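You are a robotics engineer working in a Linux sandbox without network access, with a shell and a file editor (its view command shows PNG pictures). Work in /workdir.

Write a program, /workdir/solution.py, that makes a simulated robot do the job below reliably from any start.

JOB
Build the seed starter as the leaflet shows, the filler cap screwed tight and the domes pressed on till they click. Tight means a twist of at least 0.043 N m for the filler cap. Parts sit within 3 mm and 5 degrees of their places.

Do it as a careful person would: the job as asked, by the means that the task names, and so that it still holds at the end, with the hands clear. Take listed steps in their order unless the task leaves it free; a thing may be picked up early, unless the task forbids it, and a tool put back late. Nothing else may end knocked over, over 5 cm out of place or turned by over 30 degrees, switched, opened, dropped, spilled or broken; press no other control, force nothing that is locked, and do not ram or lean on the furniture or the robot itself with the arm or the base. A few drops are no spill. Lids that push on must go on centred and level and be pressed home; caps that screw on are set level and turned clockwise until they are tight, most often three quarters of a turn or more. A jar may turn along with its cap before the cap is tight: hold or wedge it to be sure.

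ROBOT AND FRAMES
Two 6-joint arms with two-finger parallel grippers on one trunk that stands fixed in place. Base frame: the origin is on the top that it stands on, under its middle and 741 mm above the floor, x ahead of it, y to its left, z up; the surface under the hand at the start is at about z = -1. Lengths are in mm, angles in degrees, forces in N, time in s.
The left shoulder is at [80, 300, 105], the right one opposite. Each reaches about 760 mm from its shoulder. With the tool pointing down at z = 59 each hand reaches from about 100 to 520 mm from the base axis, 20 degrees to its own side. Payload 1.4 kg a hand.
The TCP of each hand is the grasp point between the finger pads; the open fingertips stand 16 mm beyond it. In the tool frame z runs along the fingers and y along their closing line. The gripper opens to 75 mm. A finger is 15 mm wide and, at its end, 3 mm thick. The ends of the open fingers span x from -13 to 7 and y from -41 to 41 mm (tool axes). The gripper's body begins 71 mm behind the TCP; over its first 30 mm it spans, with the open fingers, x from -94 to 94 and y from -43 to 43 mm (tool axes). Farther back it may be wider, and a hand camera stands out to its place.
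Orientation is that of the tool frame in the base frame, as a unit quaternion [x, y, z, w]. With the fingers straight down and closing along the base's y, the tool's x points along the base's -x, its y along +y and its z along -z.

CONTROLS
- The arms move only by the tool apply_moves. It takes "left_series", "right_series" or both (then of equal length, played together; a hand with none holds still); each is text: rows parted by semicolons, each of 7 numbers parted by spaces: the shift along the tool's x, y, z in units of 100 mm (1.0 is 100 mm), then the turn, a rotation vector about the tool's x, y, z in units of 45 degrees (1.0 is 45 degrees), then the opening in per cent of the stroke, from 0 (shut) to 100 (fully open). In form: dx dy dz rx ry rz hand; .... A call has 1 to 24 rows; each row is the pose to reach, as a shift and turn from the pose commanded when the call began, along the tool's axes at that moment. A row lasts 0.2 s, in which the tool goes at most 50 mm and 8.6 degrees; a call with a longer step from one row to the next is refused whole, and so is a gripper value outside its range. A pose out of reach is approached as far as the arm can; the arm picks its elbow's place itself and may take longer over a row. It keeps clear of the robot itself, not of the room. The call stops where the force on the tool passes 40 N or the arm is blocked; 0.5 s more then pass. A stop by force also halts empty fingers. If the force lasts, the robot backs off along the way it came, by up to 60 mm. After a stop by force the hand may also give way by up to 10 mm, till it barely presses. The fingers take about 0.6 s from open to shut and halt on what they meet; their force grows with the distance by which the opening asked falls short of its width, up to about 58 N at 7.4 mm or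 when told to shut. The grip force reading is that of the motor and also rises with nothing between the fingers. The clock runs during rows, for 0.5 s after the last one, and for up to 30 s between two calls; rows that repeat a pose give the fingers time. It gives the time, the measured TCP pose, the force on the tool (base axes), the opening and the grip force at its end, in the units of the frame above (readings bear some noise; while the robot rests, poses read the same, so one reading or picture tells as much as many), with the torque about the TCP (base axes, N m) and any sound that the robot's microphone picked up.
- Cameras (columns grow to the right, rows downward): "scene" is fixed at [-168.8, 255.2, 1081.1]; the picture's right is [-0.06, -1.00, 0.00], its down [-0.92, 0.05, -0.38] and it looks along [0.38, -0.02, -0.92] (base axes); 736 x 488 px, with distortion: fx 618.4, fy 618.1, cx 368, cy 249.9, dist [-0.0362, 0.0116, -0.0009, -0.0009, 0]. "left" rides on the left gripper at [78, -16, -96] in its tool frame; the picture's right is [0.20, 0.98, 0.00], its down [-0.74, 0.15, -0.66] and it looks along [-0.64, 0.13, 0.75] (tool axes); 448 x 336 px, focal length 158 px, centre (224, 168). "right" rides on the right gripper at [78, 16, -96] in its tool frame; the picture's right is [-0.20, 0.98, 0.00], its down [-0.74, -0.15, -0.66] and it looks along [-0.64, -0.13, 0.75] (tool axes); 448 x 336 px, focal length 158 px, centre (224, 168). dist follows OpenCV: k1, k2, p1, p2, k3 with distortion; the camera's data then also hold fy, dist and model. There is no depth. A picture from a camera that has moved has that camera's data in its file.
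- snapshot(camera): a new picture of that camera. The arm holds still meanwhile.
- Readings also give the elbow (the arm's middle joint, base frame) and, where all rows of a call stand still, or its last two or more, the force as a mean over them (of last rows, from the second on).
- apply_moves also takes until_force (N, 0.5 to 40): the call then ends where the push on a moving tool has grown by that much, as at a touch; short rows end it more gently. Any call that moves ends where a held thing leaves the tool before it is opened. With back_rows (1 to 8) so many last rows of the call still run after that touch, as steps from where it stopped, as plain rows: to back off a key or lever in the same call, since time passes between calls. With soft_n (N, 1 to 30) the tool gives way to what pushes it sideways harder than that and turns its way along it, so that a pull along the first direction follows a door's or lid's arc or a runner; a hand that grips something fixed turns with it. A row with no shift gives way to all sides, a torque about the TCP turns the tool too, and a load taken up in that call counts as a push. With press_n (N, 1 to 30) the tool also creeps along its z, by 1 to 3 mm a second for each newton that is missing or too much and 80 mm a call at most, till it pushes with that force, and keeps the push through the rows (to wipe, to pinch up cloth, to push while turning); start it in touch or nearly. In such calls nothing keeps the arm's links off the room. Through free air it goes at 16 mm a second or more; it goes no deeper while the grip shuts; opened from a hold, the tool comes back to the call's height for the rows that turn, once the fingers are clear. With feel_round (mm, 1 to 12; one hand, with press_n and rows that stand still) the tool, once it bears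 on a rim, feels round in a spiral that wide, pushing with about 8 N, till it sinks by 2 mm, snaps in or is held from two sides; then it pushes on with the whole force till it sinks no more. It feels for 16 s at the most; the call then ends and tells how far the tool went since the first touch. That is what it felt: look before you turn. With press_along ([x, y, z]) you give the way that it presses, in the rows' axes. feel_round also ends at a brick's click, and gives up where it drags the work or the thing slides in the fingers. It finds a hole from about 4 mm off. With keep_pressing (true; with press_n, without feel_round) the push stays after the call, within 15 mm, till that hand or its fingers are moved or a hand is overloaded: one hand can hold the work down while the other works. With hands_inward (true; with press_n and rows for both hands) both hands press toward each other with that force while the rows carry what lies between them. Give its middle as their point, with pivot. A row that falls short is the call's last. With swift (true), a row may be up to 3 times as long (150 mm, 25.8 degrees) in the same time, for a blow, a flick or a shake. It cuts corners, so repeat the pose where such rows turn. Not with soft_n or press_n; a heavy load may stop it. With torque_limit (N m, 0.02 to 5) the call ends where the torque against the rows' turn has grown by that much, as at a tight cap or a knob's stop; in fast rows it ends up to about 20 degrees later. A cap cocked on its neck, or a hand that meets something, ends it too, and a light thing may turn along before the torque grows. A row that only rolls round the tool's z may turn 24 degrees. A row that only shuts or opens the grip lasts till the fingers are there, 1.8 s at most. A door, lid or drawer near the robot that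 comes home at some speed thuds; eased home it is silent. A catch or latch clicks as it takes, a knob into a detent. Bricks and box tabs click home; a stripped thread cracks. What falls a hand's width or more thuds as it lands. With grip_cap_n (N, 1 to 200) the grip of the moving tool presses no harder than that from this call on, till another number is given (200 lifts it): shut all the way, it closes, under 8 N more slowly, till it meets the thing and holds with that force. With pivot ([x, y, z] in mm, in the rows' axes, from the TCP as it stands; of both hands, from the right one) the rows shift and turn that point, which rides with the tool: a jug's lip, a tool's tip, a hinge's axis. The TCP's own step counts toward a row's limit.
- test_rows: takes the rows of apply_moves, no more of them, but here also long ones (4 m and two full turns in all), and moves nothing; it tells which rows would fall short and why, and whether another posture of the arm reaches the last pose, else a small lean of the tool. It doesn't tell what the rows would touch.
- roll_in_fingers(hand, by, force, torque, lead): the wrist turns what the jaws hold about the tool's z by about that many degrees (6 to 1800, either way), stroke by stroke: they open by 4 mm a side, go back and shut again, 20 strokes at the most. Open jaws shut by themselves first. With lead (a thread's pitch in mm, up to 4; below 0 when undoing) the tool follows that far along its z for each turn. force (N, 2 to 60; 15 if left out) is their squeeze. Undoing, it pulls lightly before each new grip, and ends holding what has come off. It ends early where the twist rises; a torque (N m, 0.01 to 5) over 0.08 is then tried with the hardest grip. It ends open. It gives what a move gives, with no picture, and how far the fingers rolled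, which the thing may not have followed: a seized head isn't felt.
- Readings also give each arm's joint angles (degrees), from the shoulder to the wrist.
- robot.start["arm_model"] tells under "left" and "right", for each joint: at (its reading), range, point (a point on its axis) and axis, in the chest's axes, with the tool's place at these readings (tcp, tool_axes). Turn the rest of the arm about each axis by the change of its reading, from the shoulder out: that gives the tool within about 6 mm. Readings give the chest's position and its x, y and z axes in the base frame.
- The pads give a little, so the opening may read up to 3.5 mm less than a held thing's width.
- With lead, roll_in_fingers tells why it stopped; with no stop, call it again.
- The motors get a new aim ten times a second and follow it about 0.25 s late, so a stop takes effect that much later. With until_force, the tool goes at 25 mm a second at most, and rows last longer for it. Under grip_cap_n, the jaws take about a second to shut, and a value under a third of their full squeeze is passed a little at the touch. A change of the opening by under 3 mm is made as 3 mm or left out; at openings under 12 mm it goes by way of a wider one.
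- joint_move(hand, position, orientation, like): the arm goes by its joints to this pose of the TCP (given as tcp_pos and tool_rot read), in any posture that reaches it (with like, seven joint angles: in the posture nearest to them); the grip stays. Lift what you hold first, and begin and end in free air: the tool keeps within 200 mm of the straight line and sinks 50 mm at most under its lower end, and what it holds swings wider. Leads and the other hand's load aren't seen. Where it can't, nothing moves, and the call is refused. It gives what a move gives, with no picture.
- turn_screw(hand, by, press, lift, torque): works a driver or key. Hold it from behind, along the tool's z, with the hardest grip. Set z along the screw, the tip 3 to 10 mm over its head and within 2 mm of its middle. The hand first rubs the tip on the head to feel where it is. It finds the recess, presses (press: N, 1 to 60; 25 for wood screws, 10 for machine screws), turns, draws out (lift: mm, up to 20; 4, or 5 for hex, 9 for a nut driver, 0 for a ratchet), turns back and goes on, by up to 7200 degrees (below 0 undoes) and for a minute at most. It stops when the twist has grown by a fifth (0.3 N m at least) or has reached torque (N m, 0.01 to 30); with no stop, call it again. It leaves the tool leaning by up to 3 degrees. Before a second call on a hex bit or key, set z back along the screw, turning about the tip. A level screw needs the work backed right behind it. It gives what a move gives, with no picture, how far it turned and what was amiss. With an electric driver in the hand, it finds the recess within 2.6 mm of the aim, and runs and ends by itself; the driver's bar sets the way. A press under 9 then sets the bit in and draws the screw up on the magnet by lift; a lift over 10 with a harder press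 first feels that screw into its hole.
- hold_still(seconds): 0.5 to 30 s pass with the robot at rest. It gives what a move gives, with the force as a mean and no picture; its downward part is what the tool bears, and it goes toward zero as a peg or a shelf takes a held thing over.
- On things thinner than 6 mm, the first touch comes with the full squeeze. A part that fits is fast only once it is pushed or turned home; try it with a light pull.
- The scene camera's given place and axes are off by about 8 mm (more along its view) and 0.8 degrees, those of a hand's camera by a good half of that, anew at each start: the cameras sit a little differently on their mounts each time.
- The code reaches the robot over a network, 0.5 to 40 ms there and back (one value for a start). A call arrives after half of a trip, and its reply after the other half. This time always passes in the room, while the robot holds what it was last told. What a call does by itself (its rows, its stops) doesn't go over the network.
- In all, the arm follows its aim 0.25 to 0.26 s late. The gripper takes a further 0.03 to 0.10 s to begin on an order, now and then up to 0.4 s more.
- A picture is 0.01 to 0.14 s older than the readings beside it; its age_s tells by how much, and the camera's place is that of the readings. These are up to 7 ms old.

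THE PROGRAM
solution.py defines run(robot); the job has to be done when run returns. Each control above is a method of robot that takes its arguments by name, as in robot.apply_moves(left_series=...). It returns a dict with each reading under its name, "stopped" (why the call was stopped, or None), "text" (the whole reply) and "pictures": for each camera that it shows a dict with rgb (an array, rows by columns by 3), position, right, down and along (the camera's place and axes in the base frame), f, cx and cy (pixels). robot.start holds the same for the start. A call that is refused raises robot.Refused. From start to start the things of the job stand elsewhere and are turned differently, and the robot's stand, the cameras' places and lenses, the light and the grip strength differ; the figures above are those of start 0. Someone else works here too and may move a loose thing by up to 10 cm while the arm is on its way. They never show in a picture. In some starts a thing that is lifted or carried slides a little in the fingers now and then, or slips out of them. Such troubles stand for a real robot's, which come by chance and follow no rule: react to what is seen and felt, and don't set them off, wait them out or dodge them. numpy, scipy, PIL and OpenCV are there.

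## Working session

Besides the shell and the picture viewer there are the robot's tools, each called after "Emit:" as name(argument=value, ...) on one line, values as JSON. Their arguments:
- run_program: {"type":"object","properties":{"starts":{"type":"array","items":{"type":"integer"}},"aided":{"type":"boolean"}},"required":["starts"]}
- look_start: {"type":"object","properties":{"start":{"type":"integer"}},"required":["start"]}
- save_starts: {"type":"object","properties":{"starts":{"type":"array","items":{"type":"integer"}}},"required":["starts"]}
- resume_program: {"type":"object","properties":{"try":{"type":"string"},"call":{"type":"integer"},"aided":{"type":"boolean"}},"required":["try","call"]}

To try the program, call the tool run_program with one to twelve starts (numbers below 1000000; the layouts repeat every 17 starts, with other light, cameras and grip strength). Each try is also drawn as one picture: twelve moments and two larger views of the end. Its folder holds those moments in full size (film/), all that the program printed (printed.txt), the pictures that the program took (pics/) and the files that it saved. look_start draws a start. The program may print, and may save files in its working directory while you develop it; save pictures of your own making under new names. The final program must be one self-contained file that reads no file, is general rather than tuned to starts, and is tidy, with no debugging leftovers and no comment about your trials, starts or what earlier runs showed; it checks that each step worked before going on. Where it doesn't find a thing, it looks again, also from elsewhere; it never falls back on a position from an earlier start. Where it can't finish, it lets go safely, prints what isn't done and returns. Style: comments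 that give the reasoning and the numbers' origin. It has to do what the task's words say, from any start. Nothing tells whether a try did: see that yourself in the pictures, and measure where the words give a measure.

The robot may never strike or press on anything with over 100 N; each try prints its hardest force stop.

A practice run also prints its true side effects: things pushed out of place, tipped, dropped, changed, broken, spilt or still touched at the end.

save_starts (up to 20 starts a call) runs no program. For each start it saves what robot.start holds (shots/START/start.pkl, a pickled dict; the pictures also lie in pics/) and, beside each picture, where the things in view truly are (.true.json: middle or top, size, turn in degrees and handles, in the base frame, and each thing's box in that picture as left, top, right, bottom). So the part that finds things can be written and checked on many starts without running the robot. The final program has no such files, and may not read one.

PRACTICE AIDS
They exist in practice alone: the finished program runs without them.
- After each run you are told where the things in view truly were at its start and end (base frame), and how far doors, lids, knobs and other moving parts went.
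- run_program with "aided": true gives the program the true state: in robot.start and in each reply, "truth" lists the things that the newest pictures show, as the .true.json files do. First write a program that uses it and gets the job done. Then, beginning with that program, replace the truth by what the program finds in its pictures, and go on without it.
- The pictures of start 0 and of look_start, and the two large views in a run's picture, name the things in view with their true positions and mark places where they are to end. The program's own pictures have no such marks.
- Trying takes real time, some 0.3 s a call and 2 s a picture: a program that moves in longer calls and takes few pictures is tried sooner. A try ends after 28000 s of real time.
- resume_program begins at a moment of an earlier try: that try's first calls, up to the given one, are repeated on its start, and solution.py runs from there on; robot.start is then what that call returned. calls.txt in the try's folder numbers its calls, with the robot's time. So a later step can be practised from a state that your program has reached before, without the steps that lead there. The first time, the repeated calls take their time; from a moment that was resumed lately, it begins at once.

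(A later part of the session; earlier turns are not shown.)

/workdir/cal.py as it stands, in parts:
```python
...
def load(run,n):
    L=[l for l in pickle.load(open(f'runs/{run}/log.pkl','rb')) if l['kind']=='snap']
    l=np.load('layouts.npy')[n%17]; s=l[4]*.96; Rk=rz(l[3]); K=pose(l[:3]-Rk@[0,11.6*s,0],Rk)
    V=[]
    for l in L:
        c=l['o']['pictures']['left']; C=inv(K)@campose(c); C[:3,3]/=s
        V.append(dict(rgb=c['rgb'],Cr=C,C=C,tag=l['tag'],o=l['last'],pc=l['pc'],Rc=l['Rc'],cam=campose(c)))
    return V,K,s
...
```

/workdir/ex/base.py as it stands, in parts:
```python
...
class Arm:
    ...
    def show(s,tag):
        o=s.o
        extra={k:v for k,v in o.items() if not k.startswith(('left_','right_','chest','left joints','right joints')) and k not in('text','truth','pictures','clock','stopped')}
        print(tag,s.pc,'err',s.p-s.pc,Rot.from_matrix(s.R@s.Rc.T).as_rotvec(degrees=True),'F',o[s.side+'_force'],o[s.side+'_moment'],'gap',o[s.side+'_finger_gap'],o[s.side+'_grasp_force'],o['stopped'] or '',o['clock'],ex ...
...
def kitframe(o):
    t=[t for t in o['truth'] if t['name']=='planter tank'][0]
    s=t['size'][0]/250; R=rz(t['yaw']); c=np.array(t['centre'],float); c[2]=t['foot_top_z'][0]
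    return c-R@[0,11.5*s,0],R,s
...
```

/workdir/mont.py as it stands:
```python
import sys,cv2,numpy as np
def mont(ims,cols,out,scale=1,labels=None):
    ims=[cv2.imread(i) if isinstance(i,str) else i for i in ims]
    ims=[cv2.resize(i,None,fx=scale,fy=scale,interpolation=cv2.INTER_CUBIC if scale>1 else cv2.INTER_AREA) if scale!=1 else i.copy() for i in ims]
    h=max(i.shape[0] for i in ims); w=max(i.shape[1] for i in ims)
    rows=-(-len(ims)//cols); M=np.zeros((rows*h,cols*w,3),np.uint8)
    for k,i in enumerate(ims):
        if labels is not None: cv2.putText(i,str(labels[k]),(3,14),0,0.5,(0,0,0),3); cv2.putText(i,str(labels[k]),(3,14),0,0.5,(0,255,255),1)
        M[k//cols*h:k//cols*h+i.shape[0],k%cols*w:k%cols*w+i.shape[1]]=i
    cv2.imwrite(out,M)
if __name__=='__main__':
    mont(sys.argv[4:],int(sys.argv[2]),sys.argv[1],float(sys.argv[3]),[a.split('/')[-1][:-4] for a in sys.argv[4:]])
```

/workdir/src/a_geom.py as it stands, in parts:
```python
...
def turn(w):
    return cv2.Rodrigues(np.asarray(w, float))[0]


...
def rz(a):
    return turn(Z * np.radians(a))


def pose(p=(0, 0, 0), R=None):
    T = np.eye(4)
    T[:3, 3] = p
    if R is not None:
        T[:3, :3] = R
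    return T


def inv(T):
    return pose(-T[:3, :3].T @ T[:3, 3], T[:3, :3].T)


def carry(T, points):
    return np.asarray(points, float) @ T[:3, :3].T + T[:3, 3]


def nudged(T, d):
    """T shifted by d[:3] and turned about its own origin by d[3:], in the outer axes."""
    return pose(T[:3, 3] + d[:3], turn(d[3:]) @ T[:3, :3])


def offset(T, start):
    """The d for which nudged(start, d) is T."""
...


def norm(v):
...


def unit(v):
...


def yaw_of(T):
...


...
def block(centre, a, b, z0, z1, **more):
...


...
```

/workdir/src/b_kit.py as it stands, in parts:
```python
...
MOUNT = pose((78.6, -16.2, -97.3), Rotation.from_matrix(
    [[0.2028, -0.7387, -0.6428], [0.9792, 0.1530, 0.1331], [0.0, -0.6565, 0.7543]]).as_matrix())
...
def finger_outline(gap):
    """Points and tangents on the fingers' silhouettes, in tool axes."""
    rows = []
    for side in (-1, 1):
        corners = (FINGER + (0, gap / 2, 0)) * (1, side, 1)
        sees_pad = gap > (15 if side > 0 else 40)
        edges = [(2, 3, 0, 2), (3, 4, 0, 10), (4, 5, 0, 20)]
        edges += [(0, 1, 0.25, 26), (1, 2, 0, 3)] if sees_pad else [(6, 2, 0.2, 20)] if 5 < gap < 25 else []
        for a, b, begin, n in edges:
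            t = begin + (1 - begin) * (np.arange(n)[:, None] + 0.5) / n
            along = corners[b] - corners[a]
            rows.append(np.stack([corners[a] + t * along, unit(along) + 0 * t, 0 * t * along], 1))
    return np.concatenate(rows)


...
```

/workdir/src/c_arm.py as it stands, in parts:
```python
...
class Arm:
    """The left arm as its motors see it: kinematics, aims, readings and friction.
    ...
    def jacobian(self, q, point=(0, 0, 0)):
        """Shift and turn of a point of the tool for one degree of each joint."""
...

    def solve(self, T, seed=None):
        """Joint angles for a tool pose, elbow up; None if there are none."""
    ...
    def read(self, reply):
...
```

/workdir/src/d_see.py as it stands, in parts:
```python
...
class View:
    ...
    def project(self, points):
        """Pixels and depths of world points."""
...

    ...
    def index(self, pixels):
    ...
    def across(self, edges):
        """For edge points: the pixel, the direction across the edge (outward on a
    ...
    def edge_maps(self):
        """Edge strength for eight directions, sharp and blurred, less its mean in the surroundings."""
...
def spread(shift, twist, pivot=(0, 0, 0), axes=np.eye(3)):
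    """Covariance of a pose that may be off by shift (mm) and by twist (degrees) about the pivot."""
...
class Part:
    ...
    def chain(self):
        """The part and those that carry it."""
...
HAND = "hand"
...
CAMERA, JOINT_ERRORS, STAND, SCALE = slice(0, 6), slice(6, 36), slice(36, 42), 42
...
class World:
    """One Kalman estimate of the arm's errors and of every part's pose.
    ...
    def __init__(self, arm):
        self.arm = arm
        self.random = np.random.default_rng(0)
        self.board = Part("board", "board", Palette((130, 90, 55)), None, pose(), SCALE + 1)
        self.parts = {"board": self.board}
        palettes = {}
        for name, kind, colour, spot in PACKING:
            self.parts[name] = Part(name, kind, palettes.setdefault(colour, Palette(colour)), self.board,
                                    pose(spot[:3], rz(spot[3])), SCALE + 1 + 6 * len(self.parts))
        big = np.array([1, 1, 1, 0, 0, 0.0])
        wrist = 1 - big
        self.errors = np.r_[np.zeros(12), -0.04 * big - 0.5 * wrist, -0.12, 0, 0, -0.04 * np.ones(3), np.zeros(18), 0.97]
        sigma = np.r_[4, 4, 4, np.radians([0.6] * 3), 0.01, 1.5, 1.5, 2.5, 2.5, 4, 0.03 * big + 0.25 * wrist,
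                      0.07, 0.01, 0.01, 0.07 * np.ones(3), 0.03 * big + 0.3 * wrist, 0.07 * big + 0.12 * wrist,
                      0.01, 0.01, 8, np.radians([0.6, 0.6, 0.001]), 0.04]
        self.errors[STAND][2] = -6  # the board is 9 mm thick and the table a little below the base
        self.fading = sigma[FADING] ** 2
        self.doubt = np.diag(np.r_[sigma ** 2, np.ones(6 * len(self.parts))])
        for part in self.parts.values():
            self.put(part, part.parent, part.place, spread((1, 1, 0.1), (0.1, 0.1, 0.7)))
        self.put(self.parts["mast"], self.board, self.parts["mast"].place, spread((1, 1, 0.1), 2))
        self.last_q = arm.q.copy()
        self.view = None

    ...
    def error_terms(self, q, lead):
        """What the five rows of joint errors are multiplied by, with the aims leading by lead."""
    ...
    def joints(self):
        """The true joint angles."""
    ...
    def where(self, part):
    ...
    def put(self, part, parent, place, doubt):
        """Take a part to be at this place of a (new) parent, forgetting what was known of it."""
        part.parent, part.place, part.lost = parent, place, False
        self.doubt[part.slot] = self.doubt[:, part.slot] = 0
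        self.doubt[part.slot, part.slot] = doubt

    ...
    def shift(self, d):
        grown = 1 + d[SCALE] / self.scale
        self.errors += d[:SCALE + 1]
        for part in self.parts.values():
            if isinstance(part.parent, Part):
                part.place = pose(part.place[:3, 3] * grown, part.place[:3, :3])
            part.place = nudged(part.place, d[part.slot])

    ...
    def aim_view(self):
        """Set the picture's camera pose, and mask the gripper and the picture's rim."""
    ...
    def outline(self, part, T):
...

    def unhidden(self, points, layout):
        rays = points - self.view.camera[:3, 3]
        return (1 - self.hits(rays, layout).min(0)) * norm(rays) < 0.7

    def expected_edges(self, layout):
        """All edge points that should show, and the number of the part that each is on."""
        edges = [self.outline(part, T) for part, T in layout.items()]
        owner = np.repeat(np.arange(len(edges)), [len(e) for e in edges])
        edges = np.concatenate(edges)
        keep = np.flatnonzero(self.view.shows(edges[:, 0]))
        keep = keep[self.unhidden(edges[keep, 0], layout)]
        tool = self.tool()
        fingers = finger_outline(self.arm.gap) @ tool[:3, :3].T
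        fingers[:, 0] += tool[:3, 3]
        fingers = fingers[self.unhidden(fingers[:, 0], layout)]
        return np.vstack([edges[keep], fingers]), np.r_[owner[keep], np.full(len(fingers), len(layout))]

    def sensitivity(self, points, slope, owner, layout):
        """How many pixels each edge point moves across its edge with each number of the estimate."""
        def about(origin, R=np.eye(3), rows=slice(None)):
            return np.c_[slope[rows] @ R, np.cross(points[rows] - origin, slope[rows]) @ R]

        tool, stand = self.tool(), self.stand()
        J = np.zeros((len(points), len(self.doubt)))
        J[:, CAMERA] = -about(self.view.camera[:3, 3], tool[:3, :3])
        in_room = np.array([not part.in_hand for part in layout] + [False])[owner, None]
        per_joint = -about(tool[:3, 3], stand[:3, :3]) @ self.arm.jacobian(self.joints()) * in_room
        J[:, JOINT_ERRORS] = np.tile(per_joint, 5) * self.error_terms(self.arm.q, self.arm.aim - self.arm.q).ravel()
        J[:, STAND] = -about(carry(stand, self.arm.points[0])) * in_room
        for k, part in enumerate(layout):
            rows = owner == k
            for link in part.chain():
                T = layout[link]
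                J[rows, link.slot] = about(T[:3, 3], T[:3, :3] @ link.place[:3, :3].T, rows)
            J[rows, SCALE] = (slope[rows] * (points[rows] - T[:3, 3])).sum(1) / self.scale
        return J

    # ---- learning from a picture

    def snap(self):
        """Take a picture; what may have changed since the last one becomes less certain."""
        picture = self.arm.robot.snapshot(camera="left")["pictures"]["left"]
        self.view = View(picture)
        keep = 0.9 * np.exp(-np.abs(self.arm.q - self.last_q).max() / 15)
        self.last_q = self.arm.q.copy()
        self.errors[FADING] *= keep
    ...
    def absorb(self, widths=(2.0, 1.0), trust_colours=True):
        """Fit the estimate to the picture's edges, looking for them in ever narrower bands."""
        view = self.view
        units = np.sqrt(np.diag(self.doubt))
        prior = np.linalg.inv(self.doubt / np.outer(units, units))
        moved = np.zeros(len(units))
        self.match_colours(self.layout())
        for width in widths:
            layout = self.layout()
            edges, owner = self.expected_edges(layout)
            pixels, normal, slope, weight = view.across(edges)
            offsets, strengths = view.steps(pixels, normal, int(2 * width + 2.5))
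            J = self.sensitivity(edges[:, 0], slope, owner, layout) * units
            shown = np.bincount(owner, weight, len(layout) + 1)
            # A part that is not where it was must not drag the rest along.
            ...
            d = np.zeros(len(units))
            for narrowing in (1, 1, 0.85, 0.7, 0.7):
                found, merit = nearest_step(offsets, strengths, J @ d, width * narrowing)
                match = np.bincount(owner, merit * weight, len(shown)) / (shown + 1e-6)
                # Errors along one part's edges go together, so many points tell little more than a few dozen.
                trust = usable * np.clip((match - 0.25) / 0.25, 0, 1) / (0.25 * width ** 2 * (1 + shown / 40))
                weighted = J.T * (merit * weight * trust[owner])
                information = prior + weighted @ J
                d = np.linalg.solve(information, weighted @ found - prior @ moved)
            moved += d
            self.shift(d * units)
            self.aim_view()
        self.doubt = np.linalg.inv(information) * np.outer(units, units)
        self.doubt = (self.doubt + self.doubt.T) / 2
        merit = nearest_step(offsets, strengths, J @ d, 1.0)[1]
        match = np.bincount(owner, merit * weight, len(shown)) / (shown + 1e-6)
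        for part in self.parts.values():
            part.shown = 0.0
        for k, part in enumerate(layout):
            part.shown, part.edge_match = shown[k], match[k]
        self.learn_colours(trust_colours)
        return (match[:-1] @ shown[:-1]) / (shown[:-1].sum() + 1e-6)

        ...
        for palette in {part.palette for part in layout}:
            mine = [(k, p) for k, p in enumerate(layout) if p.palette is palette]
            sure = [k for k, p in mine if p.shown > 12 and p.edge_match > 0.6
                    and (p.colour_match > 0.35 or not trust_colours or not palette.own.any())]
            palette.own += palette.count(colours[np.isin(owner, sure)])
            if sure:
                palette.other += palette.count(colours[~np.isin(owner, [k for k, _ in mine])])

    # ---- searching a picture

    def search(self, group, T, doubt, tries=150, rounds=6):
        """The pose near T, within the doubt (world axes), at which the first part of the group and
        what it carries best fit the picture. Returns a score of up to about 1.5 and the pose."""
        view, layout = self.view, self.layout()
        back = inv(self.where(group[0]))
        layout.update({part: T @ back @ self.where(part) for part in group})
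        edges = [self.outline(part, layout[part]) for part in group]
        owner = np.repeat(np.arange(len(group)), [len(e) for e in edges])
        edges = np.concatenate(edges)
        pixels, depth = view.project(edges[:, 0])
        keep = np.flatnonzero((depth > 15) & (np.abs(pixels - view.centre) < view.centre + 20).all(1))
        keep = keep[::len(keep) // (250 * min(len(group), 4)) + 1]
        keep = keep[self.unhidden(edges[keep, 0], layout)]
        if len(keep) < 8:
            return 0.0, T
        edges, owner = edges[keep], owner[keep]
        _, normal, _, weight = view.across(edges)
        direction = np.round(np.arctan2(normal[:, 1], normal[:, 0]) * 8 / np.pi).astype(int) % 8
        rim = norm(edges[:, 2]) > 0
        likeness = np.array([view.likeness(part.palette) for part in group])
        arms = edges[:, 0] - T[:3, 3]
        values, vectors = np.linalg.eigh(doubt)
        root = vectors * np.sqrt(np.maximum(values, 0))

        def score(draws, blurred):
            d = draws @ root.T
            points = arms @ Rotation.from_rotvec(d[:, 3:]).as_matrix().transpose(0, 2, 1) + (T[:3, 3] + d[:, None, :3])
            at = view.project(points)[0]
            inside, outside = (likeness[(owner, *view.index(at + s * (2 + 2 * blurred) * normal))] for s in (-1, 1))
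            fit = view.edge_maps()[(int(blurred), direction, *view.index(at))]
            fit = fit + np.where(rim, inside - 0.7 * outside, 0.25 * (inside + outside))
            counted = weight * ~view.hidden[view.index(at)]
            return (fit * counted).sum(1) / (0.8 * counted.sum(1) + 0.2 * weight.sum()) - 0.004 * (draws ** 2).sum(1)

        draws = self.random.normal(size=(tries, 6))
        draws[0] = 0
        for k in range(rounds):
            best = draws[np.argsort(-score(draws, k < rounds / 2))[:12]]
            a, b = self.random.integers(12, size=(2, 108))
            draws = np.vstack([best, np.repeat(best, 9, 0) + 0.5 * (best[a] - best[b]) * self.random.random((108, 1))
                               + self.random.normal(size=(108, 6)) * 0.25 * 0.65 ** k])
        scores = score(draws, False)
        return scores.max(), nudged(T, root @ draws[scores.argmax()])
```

View /workdir/v/a.png

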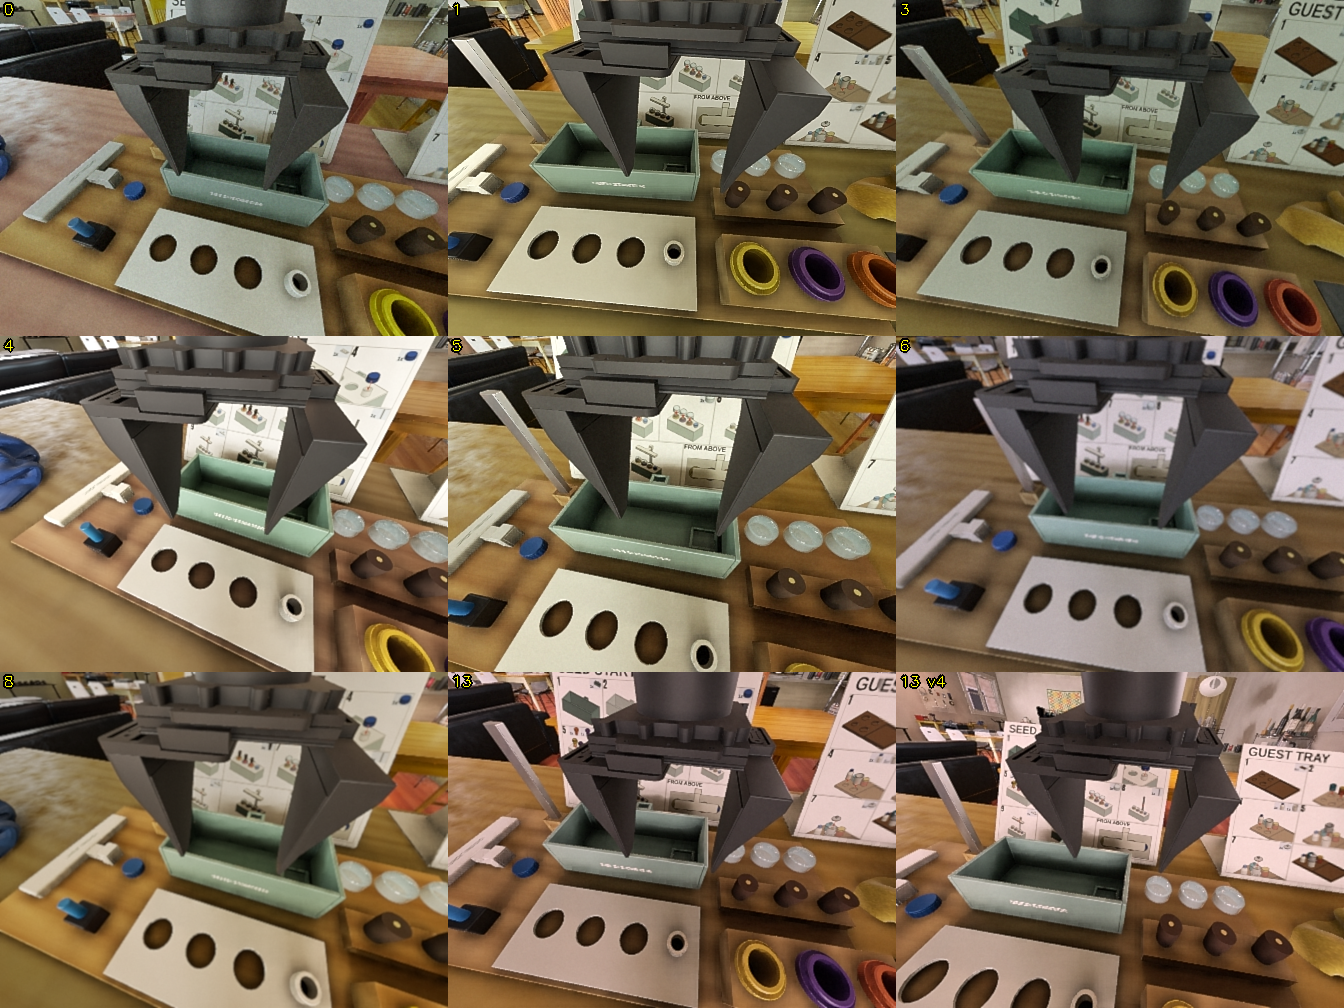

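```bash
cd /workdir && cat > dev.py <<'E'
"""offline helpers"""
import glob,pickle,types,sys,cv2,numpy as np
from mont import mont
np.set_printoptions(precision=2,suppress=True,linewidth=170)
def lib(pat='src/[a-y]_*.py'):
    src='\n\n'.join(open(f).read() for f in sorted(glob.glob(pat)))
    open('/tmp/lib_solution.py','w').write(src)
    sys.path.insert(0,'/tmp'); import lib_solution; return lib_solution
class Fake:
    Refused=Exception
    def __init__(s,start): s.start=start; s.next=None
    def snapshot(s,camera): return s.next
def overlay(S,w,scale=2,crop=None):
    v=w.view; im=cv2.resize(v.rgb[:,:,::-1],None,fx=scale,fy=scale,interpolation=cv2.INTER_CUBIC)
    lay=w.layout(); e,o=w.expected_edges(lay); px=v.project(e[:,0])[0]
    parts=list(lay)
    for p,k in zip(px,o):
        c=(255,255,0) if k==len(parts) else (0,0,255) if not parts[k].seen else (255,0,255) if parts[k].in_hand else (0,255,0)
        x,y=np.round((p+.5)*scale-.5).astype(int)
        if 0<=x<im.shape[1] and 0<=y<im.shape[0]: im[y,x]=c
    im=np.ascontiguousarray(im[::-1,::-1])
    if crop: im=np.ascontiguousarray(im[crop[1]*scale:crop[3]*scale,crop[0]*scale:crop[2]*scale])
    return im
def report(w):
    return ' '.join(f"{n.split()[0][:4]}{n[-1] if n[-1].isdigit() else ''}:{p.shown:.0f}/{p.edge_match:.2f}/{p.colour_match:.2f}" for n,p in w.parts.items() if p.shown>0)
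E
python - <<'E'
import re
s=open('/workdir/src/d_see.py').read()
i=s.index("    # ---- searching a picture")
s=s[:i]+'''    # ---- searching a picture

    def best_fit(self, edges, owner, likeness, origin, doubt, tries, blurs):
        """The shift and turn about origin, within the doubt, that lays edge points best on the picture's
        edges, with their owners' colours inside. Random draws are bred on ever sharper maps.
        Returns a score of up to about 1.5, and that shift and turn."""
        view = self.view
        _, normal, _, weight = view.across(edges)
        direction = np.round(np.arctan2(normal[:, 1], normal[:, 0]) * 8 / np.pi).astype(int) % 8
        rim = norm(edges[:, 2]) > 0
        values, vectors = np.linalg.eigh(doubt)
        root = vectors * np.sqrt(np.maximum(values, 0))
        maps = {b: np.array([cv2.GaussianBlur(m, (0, 0), b) for m in likeness]) for b in set(blurs)}

        def score(draws, blur):
            d = draws @ root.T
            turns = Rotation.from_rotvec(d[:, 3:]).as_matrix().transpose(0, 2, 1)
            at = view.project((edges[:, 0] - origin) @ turns + (origin + d[:, None, :3]))[0]
            inside, outside = (maps[blur][(owner, *view.index(at + s * (1 + blur) * normal))] for s in (-1, 1))
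            fit = view.edge_maps()[(int(blur > 1), direction, *view.index(at))] * min(1, 2 / blur)
            fit = fit + np.where(rim, inside - 0.7 * outside, 0.25 * (inside + outside))
            counted = weight * ~view.hidden[view.index(at)]
            return (fit * counted).sum(1) / (0.8 * counted.sum(1) + 0.2 * weight.sum()) - 0.002 * (draws ** 2).sum(1)

        draws = self.random.normal(size=(tries, 6))
        draws[0] = 0
        for k, blur in enumerate(blurs):
            scores = np.concatenate([score(some, blur) for some in np.array_split(draws, len(draws) // 200 + 1)])
            best = draws[np.argsort(-scores)[:12]]
            a, b = self.random.integers(12, size=(2, 108))
            draws = np.vstack([best, np.repeat(best, 9, 0) + 0.8 * (best[a] - best[b]) * self.random.random((108, 1))
                               + self.random.normal(size=(108, 6)) * self.random.random((108, 1)) * 0.3 * 0.8 ** k])
        return scores.max(), root @ best[0]

    def search(self, group, T, doubt, tries=150, blurs=(3, 2, 2, 1, 1, 1)):
        """The pose near T, within the doubt (world axes), at which the first part of the group,
        and the others with it, best fit the picture. Returns the score and the pose."""
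        view, layout = self.view, self.layout()
        back = inv(self.where(group[0]))
        layout.update({part: T @ back @ self.where(part) for part in group})
        edges = [self.outline(part, layout[part]) for part in group]
        owner = np.repeat(np.arange(len(group)), [len(e) for e in edges])
        edges = np.concatenate(edges)
        pixels, depth = view.project(edges[:, 0])
        keep = np.flatnonzero((depth > 15) & (np.abs(pixels - view.centre) < view.centre + 20).all(1))
        keep = keep[::len(keep) // (250 * min(len(group), 4)) + 1]
        keep = keep[self.unhidden(edges[keep, 0], layout)]
        if len(keep) < 8:
            return 0.0, T
        likeness = [view.likeness(part.palette) for part in group]
        score, d = self.best_fit(edges[keep], owner[keep], likeness, T[:3, 3], doubt, tries, blurs)
        return score, nudged(T, d)

    def find_fingers(self):
        """Place the camera roughly on its mount, by where the dark fingers show."""
        view, tool = self.view, self.tool()
        view.hidden = np.zeros_like(view.hidden)
        dark = 1 / (1 + (view.image[..., 0] / 70) ** 4)
        edges = self.finger_edges()
        d = self.best_fit(edges, np.zeros(len(edges), int), [dark], tool[:3, 3], spread(5, 0.5), 1500,
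                          (4, 3, 2, 2, 2, 1, 1, 1, 1))[1]
        self.errors[CAMERA] = offset(inv(nudged(tool, d)) @ view.camera, MOUNT)
        self.aim_view()
'''
s=s.replace('''        tool = self.tool()
        fingers = finger_outline(self.arm.gap) @ tool[:3, :3].T
        fingers[:, 0] += tool[:3, 3]
        fingers = fingers''','''        fingers = self.finger_edges()
        fingers = fingers''')
s=s.replace('''    def unhidden(self''','''    def finger_edges(self):
        tool = self.tool()
        edges = finger_outline(self.arm.gap) @ tool[:3, :3].T
        edges[:, 0] += tool[:3, 3]
        return edges

    def unhidden(self''')
open('/workdir/src/d_see.py','w').write(s)
s=open('/workdir/src/b_kit.py').read()
s=s.replace('''            rows.append(np.stack([corners[a] + t * along, unit(along) + 0 * t, 0 * t * along], 1))''','''            points = corners[a] + t * along
            rows.append(np.stack([points, unit(along) + 0 * t, points - corners.mean(0)], 1))''')
s=s.replace("Points and tangents on the fingers' silhouettes","Points, tangents and outward ways on the fingers' silhouettes")
open('/workdir/src/b_kit.py','w').write(s)
E
cat > t.py <<'E'
from dev import *
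import time
S=lib()
ims=[]
for s in (0,1,3,4,5,6,8,13):
    L=pickle.load(open(f'runs/010_start{s}/log.pkl','rb'))
    r=Fake(L[0]); a=S.Arm(r)
    for k in (1,2,4):
        w=S.World(a)
        aim,rep,snap=L[k]; a.read(rep); a.aim=aim; r.next=snap
        t=time.time(); w.snap(); w.find_fingers(); print(s,w.errors[:3],np.degrees(w.errors[3:6]),round(time.time()-t,2))
        for p in w.parts.values(): p.lost=p.name!='board'
        if k==1: ims.append(overlay(S,w,2,(60,30,400,220)))
mont(ims,2,'v/a.png')
E
python t.py
```

```text
0 [ 6.42 -3.67  0.42] [-0.13 -0.05  0.03] 0.15
0 [ 6.9  -3.2  -0.14] [ 0.04 -0.06  0.17] 0.09
0 [ 6.61 -2.92 -0.56] [-0.07  0.15  0.38] 0.09
1 [0.46 2.85 9.01] [-0.08 -0.46  0.44] 0.09
1 [-0.35  2.57  7.48] [0.14 0.49 0.17] 0.09
1 [-0.21  2.99  7.28] [0.29 0.39 0.33] 0.09
3 [-1.88 -1.2   1.19] [ 0.25  0.09 -0.29] 0.09
3 [-1.45 -0.32  0.42] [0.3  0.12 0.06] 0.09
3 [-1.55 -1.99  1.17] [-0.02 -0.25 -0.47] 0.09
4 [-5.3  -4.15  5.15] [-0.21  0.26 -0.11] 0.09
4 [-5.04 -3.51  4.99] [-0.11  0.33  0.25] 0.09
4 [-4.99 -3.86  5.29] [-0.36  0.21  0.27] 0.09
5 [-7.37 -0.14  8.8 ] [0.31 0.16 0.42] 0.09
5 [-7.95 -1.65  8.66] [-0.2   0.59 -0.03] 0.09
5 [-7.28 -0.25  8.07] [0.36 0.26 0.35] 0.09
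6 [-1.74 -5.42  8.42] [0.1  0.12 0.07] 0.08
6 [-1.39 -4.93  8.52] [-0.21  0.22  0.4 ] 0.09
6 [-1.74 -5.53  8.24] [ 0.22  0.42 -0.11] 0.09
8 [-5.73  5.93  5.84] [-0.03  0.15 -0.14] 0.09
8 [-5.65  6.35  5.23] [ 0.13  0.46 -0.02] 0.09
8 [-5.54  6.59  6.02] [0.15 0.26 0.02] 0.09
13 [ 1.15 -1.95 -8.29] [ 0.49  0.44 -0.08] 0.09
13 [ 2.11 -1.25 -7.02] [ 0.51 -0.14  0.18] 0.09
13 [ 1.72 -3.14 -6.52] [ 0.06 -0.2  -0.4 ] 0.09
```

View /workdir/v/a.png

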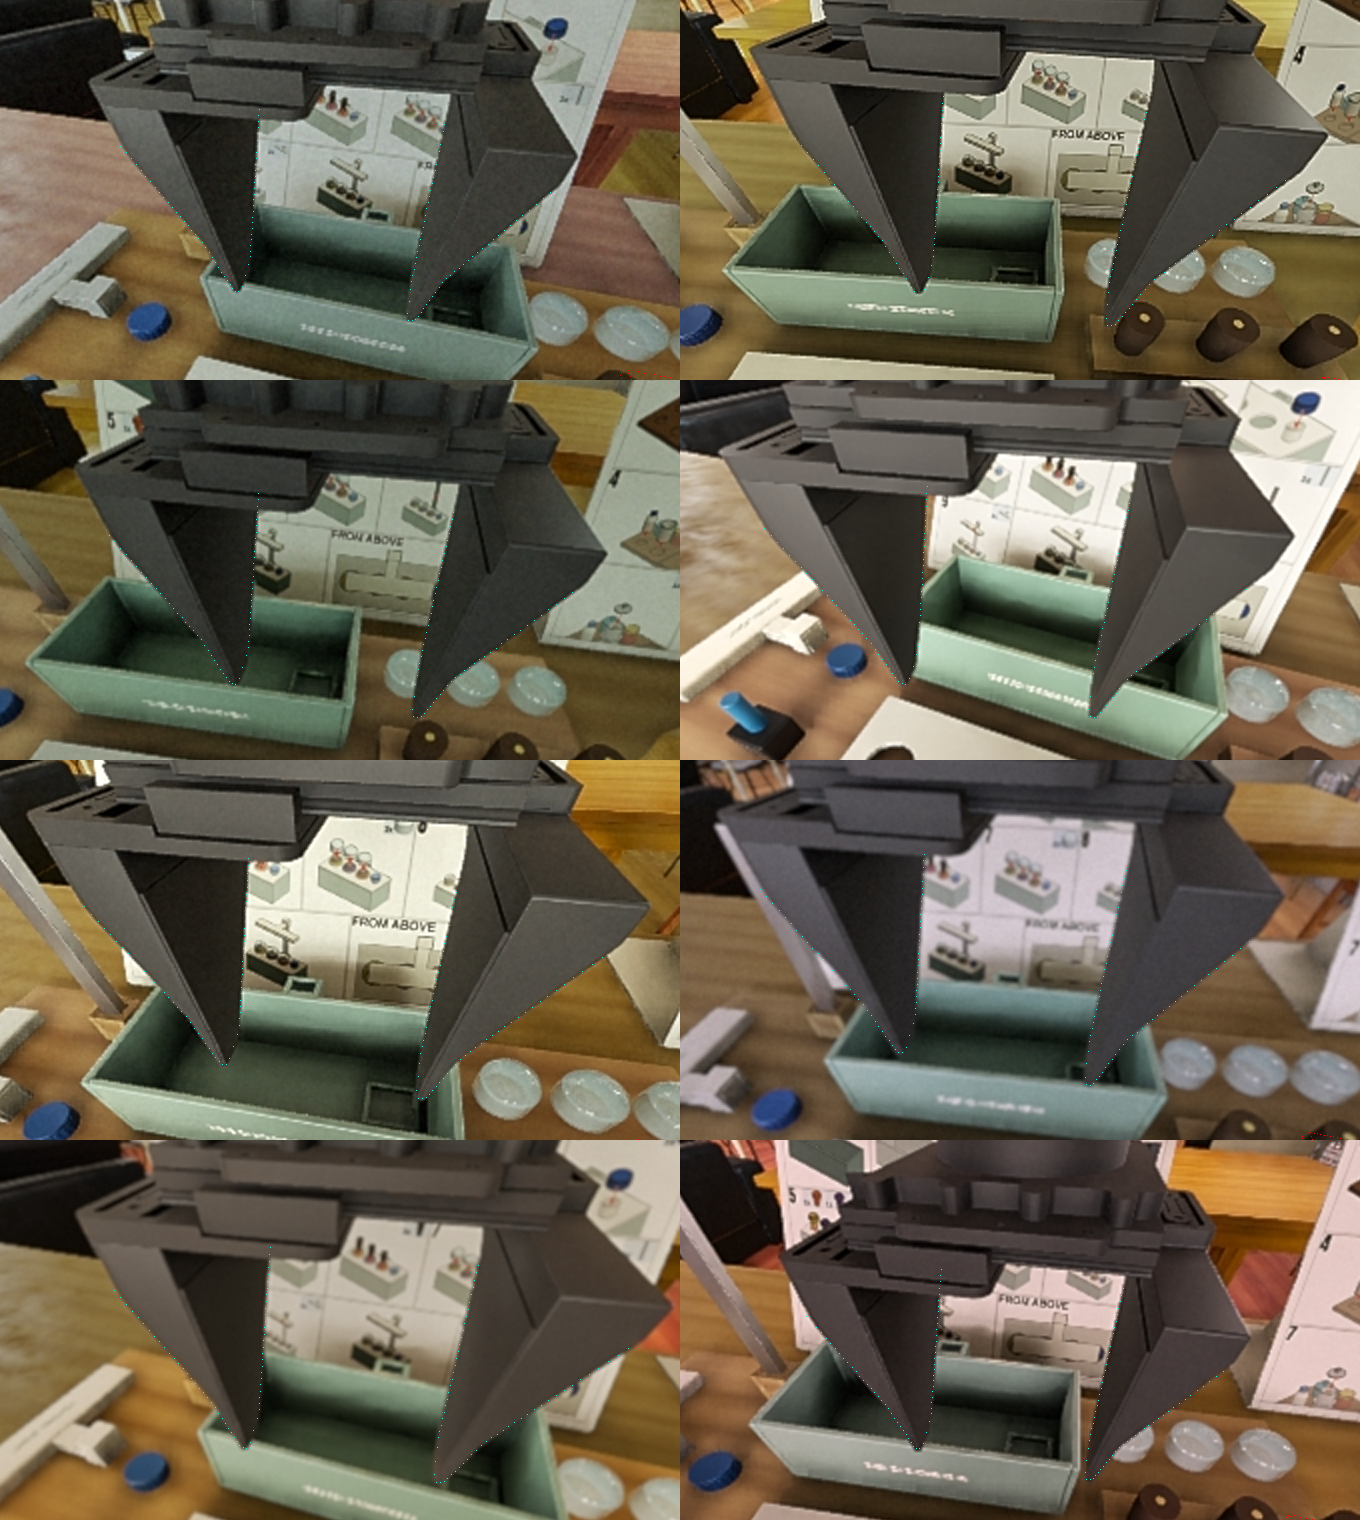

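```bash
cd /workdir && python - <<'E'
s=open('/workdir/src/d_see.py').read()
i=s.index("    def sensitivity(self"); j=s.index("    # ---- learning from a picture")
s=s[:i]+'''    def leverage(self, part):
        """How a part (or the hand) seems to shift and turn before the camera with each number of the estimate."""
        origin = self.where(part)[:3, 3]

        def about(point, R=np.eye(3)):
            return np.block([[R, np.cross(R.T, origin - point).T], [0 * R, R]])

        tool, stand = self.tool(), self.stand()
        H = np.zeros((6, len(self.doubt)))
        H[:, CAMERA] = -about(self.view.camera[:3, 3], tool[:3, :3])
        if part == HAND:
            return H
        if not part.in_hand:
            per_joint = -about(tool[:3, 3], stand[:3, :3]) @ self.arm.jacobian(self.joints())
            H[:, JOINT_ERRORS] = np.tile(per_joint, 5) * self.error_terms(self.arm.q, self.arm.aim - self.arm.q).ravel()
            H[:, STAND] = -about(carry(stand, self.arm.points[0]))
        T = tool if part.in_hand else pose()
        for link in part.chain()[::-1]:
            H[:, link.slot] = about(carry(T, link.place[:3, 3]), T[:3, :3])
            H[:3, SCALE] += isinstance(link.parent, Part) * T[:3, :3] @ link.place[:3, 3] / self.scale
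            T = T @ link.place
        return H

    def sensitivity(self, points, slope, owner, layout):
        """How many pixels each edge point moves across its edge with each number of the estimate."""
        J = np.zeros((len(points), len(self.doubt)))
        for k, (part, T) in enumerate([*layout.items(), (HAND, self.tool())]):
            rows = owner == k
            if rows.any():
                arms = points[rows] - T[:3, 3]
                J[rows] = np.c_[slope[rows], np.cross(arms, slope[rows])] @ self.leverage(part)
                J[rows, SCALE] += (part != HAND) * (slope[rows] * arms).sum(1) / self.scale
        return J

    def believe(self, part, T):
        """Change the estimate, as little as it takes, so that the part shows where T shows now."""
        seen = inv(self.view.camera) @ T
        for _ in range(3):
            H = self.leverage(part)
            miss = offset(self.view.camera @ seen, self.where(part))
            self.shift(self.doubt @ H.T @ np.linalg.solve(H @ self.doubt @ H.T + spread(0.1, 0.05), miss))
            self.aim_view()

'''+s[j:]
open('/workdir/src/d_see.py','w').write(s)
E
cat > t.py <<'E'
from dev import *
import time
S=lib()
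ims=[];lab=[]
for s in (0,1,3,4,5,6,8,13):
    L=pickle.load(open(f'runs/010_start{s}/log.pkl','rb'))
    r=Fake(L[0]); a=S.Arm(r); w=S.World(a)
    aim,rep,snap=L[1]; a.read(rep); a.aim=aim; r.next=snap
    w.put(w.board,None,S.pose((345,375,0),S.rz(-90)),S.spread((25,50,.01),(.01,.01,5)))
    t=time.time(); w.snap(); w.find_fingers()
    group=[p for p in w.parts.values() if p is not w.board]
    g=group[0]
    for it in range(3):
        H=w.leverage(g); D=H@w.doubt@H.T*(1 if it==0 else 0.05 if it==1 else 0.01)
        sc,T=w.search(group,w.where(g),D,*[(1500,(12,12,8,8,5,3,2)),(300,(5,3,3,2,2,1,1)),(150,)][it]); w.believe(g,T)
        print(s,round(sc,2),T[:3,3],round(time.time()-t,2))
    m=w.absorb((3,2,1.4,1),False)
    print(round(m,2),round(time.time()-t,2),report(w))
    ims.append(overlay(S,w,1)); lab.append(s)
mont(ims,3,'v/a.png',1,lab)
E
python t.py
```

```text
0 0.73 [356.87 320.41 -14.82] 0.5
0 0.72 [364.86 320.9    0.44] 0.64
0 0.73 [365.07 322.56   0.22] 0.73
0.61 1.04 boar:364/0.25/0.25 tank:318/0.66/0.46 pump:87/0.76/0.25 deck:365/0.64/0.23 cap:31/0.89/0.83 yell:108/0.70/0.73 lamp:187/0.77/0.14 pell1:49/0.82/0.73 pell2:55/0.79/0.72 dome1:26/0.94/0.28 dome2:35/0.94/0.28 dome3:38/0.92/0.28
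1 0.82 [362.16 442.49  -1.59] 0.38
1 0.83 [357.37 439.53   0.87] 0.5
1 0.83 [354.93 438.38   0.02] 0.58
0.62 0.96 boar:579/0.26/0.15 tank:324/0.71/0.49 pump:57/0.81/0.07 deck:379/0.63/0.32 cap:36/0.91/0.68 yell:160/0.79/0.81 purp:165/0.72/0.70 oran:123/0.71/0.70 mast:142/0.84/0.26 lamp:129/0.74/0.23 pell1:31/0.85/0.75 pell2:42/0.84/0.72 pell3:47/0.86/0.71 dome1:12/0.98/0.36 dome2:13/0.97/0.34 dome3:30/0.95/0.38
3 0.51 [341.43 452.89  -5.5 ] 0.39
3 0.53 [351.95 456.81  -7.29] 0.51
3 0.56 [349.87 453.21  -0.94] 0.59
0.59 0.97 boar:431/0.24/0.12 tank:328/0.63/0.49 pump:30/0.85/0.00 deck:382/0.72/0.16 cap:37/0.87/0.79 yell:161/0.79/0.65 purp:164/0.52/0.63 oran:129/0.43/0.38 mast:136/0.75/0.26 lamp:116/0.69/0.13 pell1:35/0.77/0.57 pell2:40/0.81/0.56 pell3:45/0.82/0.55 dome1:14/0.96/0.26 dome2:16/0.95/0.26 dome3:29/0.94/0.29
4 0.8 [386.29 317.71  -5.48] 0.39
4 0.78 [389.58 322.66   0.06] 0.52
4 0.78 [388.94 321.24  -0.12] 0.61
0.56 0.93 boar:463/0.17/0.28 tank:281/0.62/0.51 pump:79/0.75/0.26 deck:428/0.67/0.25 cap:28/0.89/0.60 yell:107/0.70/0.78 lamp:148/0.76/0.27 pell1:52/0.85/0.67 pell2:39/0.77/0.72 dome1:33/0.84/0.36 dome2:38/0.91/0.34 dome3:29/0.90/0.32
5 0.74 [323.56 376.79 -11.96] 0.39
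5 0.71 [329.24 386.04   1.56] 0.51
5 0.71 [326.9  384.57  -0.01] 0.59
0.65 0.91 boar:348/0.35/0.26 tank:400/0.72/0.43 pump:85/0.80/0.20 deck:357/0.72/0.26 cap:38/0.89/0.78 yell:14/0.88/0.81 mast:112/0.40/0.19 lamp:163/0.75/0.22 pell1:54/0.83/0.76 pell2:63/0.77/0.75 pell3:3/0.97/0.61 dome1:34/0.92/0.33 dome2:37/0.91/0.30 dome3:42/0.86/0.28
6 0.72 [350.65 351.25 -26.93] 0.43
6 0.7 [371.81 358.6   -0.1 ] 0.56
6 0.7 [369.62 354.35   0.23] 0.65
0.55 1.0 boar:403/0.27/0.09 tank:307/0.56/0.49 pump:104/0.68/0.31 deck:375/0.51/0.16 cap:35/0.84/0.86 yell:161/0.67/0.74 purp:91/0.61/0.88 mast:38/0.70/0.25 lamp:189/0.67/0.15 pell1:44/0.77/0.44 pell2:50/0.70/0.45 pell3:25/0.75/0.49 dome1:27/0.86/0.43 dome2:31/0.92/0.43 dome3:33/0.88/0.40
8 0.78 [343.04 315.75 -12.14] 0.38
8 0.75 [361.09 324.3   -0.02] 0.5
8 0.74 [361.22 322.13   0.02] 0.59
0.59 0.86 boar:299/0.25/0.19 tank:352/0.61/0.45 pump:93/0.73/0.24 deck:374/0.59/0.26 cap:33/0.87/0.46 lamp:197/0.74/0.21 pell1:60/0.77/0.80 pell2:7/0.96/0.75 dome1:28/0.90/0.35 dome2:40/0.87/0.30 dome3:21/0.91/0.21
13 0.79 [343.74 414.56  -4.11] 0.4
13 0.75 [348.49 410.91   0.15] 0.52
13 0.76 [348.53 410.29  -0.14] 0.61
0.63 0.96 boar:418/0.31/0.26 tank:331/0.67/0.35 pump:72/0.83/0.21 deck:375/0.58/0.20 cap:35/0.86/0.77 yell:168/0.76/0.40 purp:142/0.73/0.76 oran:81/0.69/0.73 mast:125/0.79/0.19 lamp:143/0.70/0.20 pell1:40/0.81/0.64 pell2:44/0.81/0.66 pell3:50/0.86/0.68 dome1:9/0.98/0.33 dome2:29/0.93/0.35 dome3:31/0.93/0.34
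```

View /workdir/v/a.png

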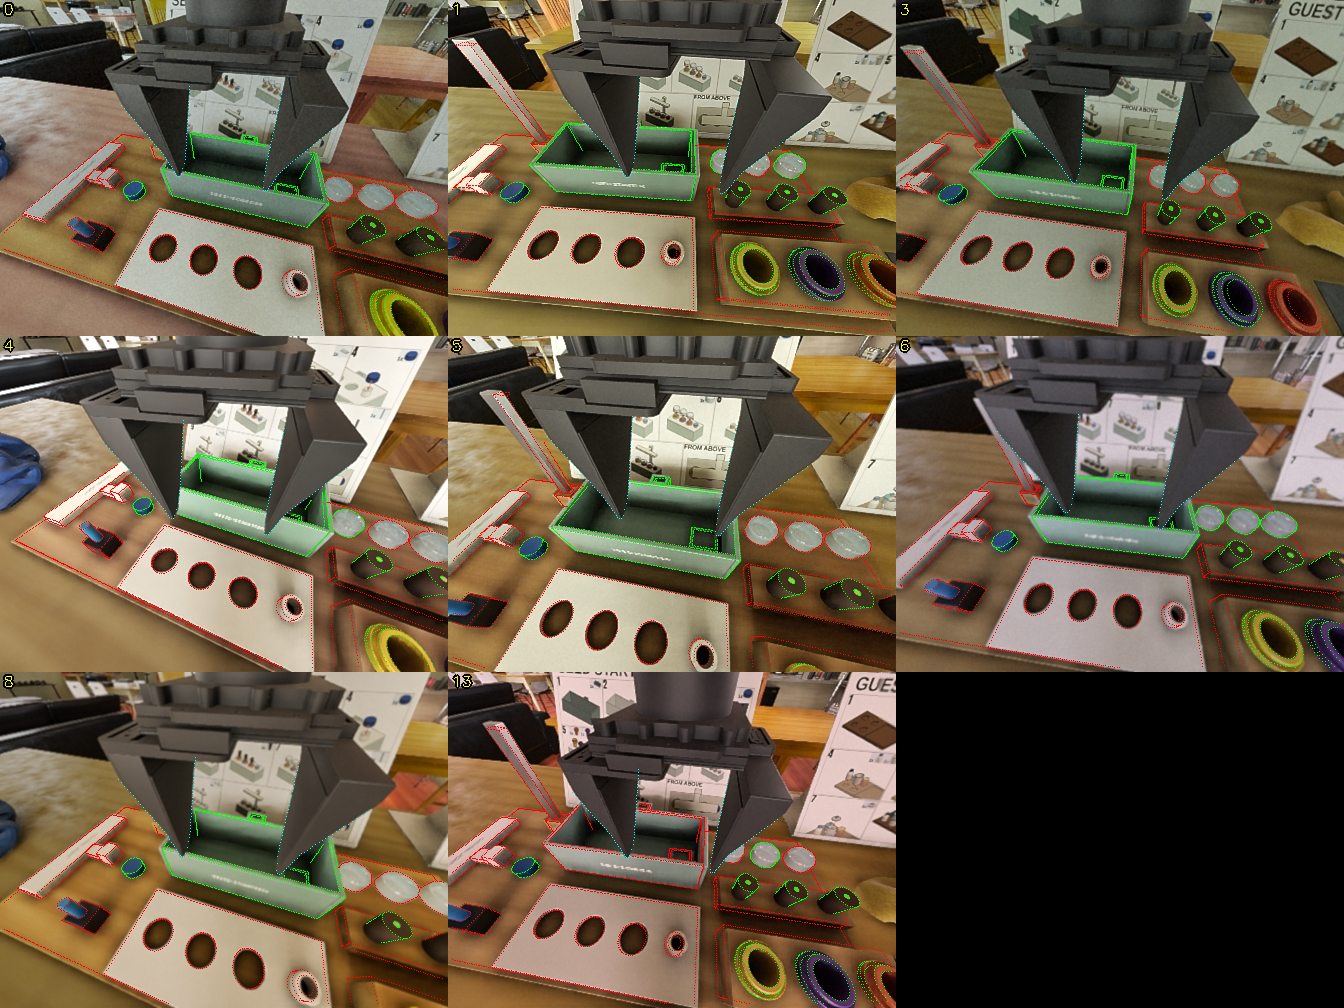

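```bash
cd /workdir && python - <<'E'
s=open('/workdir/src/d_see.py').read()
s=s.replace('''        for part in self.parts.values():
            self.put(part, part.parent, part.place, spread((1, 1, 0.1), (0.1, 0.1, 0.7)))''','''        self.moved = np.zeros(len(self.doubt))  # tentative changes, not yet weighed against the doubt
        for part in self.parts.values():
            self.put(part, part.parent, part.place, spread((1, 1, 0.1), (0.1, 0.1, 0.7)))''')
s=s.replace("self.doubt[part.slot] = self.doubt[:, part.slot] = 0","self.doubt[part.slot] = self.doubt[:, part.slot] = self.moved[part.slot] = 0")
s=s.replace("        self.errors += d[:SCALE + 1]\n","        self.errors += d[:SCALE + 1]\n        self.moved += d\n")
s=s.replace("        moved = np.zeros(len(units))\n","")
s=s.replace("weighted @ found - prior @ moved)\n            moved += d\n","weighted @ found - prior @ (self.moved / units))\n")
s=s.replace("        self.doubt = (self.doubt + self.doubt.T) / 2\n","        self.doubt = (self.doubt + self.doubt.T) / 2\n        self.moved[:] = 0\n")
s+='''
    def standing(self):
        """The parts that stand on the board, the tank first."""
        return [p for p in self.layout() if not p.in_hand and p is not self.board]

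    def apparent_doubt(self, part):
        H = self.leverage(part)
        return H @ self.doubt @ H.T

    def realign(self, group):
        """Line a group of parts up with the picture, coarse to fine, as far as its place is in doubt."""
        doubt = 2 * self.apparent_doubt(group[0])
        blur = np.sqrt(np.trace(doubt[:3, :3]) + 100 ** 2 * np.trace(doubt[3:, 3:]))
        for wide, tries, blurs in ((15, 1500, (12, 12, 8, 8, 5, 3, 2)), (4, 300, (5, 3, 3, 2, 2, 1, 1)),
                                   (1.5, 150, (3, 2, 2, 1, 1, 1))):
            if blur > wide:
                self.believe(group[0], self.search(group, self.where(group[0]), doubt, tries, blurs)[1])
                doubt, blur = doubt * (wide / blur) ** 2, wide
'''
open('/workdir/src/d_see.py','w').write(s)
E
cat > t.py <<'E'
from dev import *
import time
S=lib()
ims=[];lab=[]
for s in (0,1,3,4,5,6,8,13):
    L=pickle.load(open(f'runs/010_start{s}/log.pkl','rb'))
    r=Fake(L[0]); a=S.Arm(r); w=S.World(a)
    for k in range(1,5):
        aim,rep,snap=L[k]; a.read(rep); a.aim=aim; r.next=snap
        t=time.time(); w.snap()
        if k==1:
            w.put(w.board,None,S.pose((345,375,0),S.rz(-90)),S.spread((25,50,.01),(.01,.01,5)))
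            w.find_fingers()
        w.realign(w.standing())
        m=w.absorb((3,2,1.4,1),False)
        if s in (3,6) or m<0.55: print(round(m,2),round(time.time()-t,2),report(w))
        if s in (3,6): ims.append(overlay(S,w,1)); lab.append(s)
    tr=[t for t in L[1][1]['truth'] if t['name']=='planter tank'][0]
    print(s,S.carry(w.where(w.parts['tank']),(0,11.6*w.scale,0)),round(S.yaw_of(w.where(w.board)),1),round(w.scale*250,1),round(-w.errors[38],1),'true',tr['centre'][:2],tr['yaw'],tr['size'][0],tr['foot_top_z'][0],w.errors[6:12])
mont(ims,3,'v/a.png',1,lab)
E
python t.py
```

```text
0 [369.55 314.53   0.  ] -94.7 235.0 8.6 true [364.0, 316.0] -94.0 239.0 8.0 [-0.    0.07 -0.48 -1.22 -0.37 -3.01]
1 [369.96 431.42   0.07] -87.9 243.8 6.2 true [373.0, 429.0] -87.0 244.0 8.0 [-0.    1.19 -0.61  1.72 -0.15 -6.01]
0.62 0.96 boar:453/0.31/0.12 tank:342/0.62/0.49 pump:32/0.86/0.00 deck:390/0.61/0.16 cap:38/0.88/0.81 yell:165/0.78/0.66 purp:165/0.71/0.71 oran:145/0.72/0.43 mast:140/0.76/0.26 lamp:120/0.70/0.13 pell1:36/0.76/0.57 pell2:41/0.81/0.56 pell3:46/0.81/0.55 dome1:15/0.96/0.26 dome2:16/0.95/0.27 dome3:30/0.94/0.29
0.64 0.55 boar:291/0.42/0.14 tank:313/0.70/0.86 pump:35/0.79/0.62 deck:286/0.57/0.75 yell:99/0.77/0.96 mast:10/0.65/0.69 pell1:47/0.75/0.79 pell2:44/0.80/0.77 dome1:38/0.93/0.73 dome2:47/0.90/0.74 dome3:43/0.86/0.71
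0.64 0.56 boar:262/0.32/0.18 tank:454/0.70/0.90 deck:235/0.66/0.73 yell:117/0.75/0.93 purp:94/0.73/0.95 oran:80/0.70/0.95 pell1:33/0.81/0.81 pell2:20/0.89/0.75 dome1:26/0.90/0.76 dome2:24/0.92/0.69 dome3:22/0.90/0.67
0.61 0.59 boar:332/0.25/0.17 tank:455/0.69/0.90 deck:271/0.60/0.69 cap:19/0.95/0.92 yell:41/0.76/0.98 purp:17/0.71/1.00 mast:108/0.74/0.54 lamp:14/0.88/0.49 pell1:43/0.78/0.74 pell2:45/0.79/0.75 pell3:48/0.80/0.76 dome1:29/0.95/0.71 dome2:29/0.92/0.68 dome3:30/0.90/0.67
3 [343.36 436.03   0.02] -84.2 233.6 2.4 true [346.0, 443.0] -83.0 237.0 0.0 [ 0.    0.01 -0.34  1.41 -2.27  0.38]Traceback (most recent call last):
  File "/workdir/t.py", line 18, in <module>
    tr=[t for t in L[1][1]['truth'] if t['name']=='planter tank'][0]
       ~~~~~~~~~~~~~~~~~~~~~~~~~~~~~~~~~~~~~~~~~~~~~~~~~~~~~~~~~~^^^
IndexError: list index out of range
```

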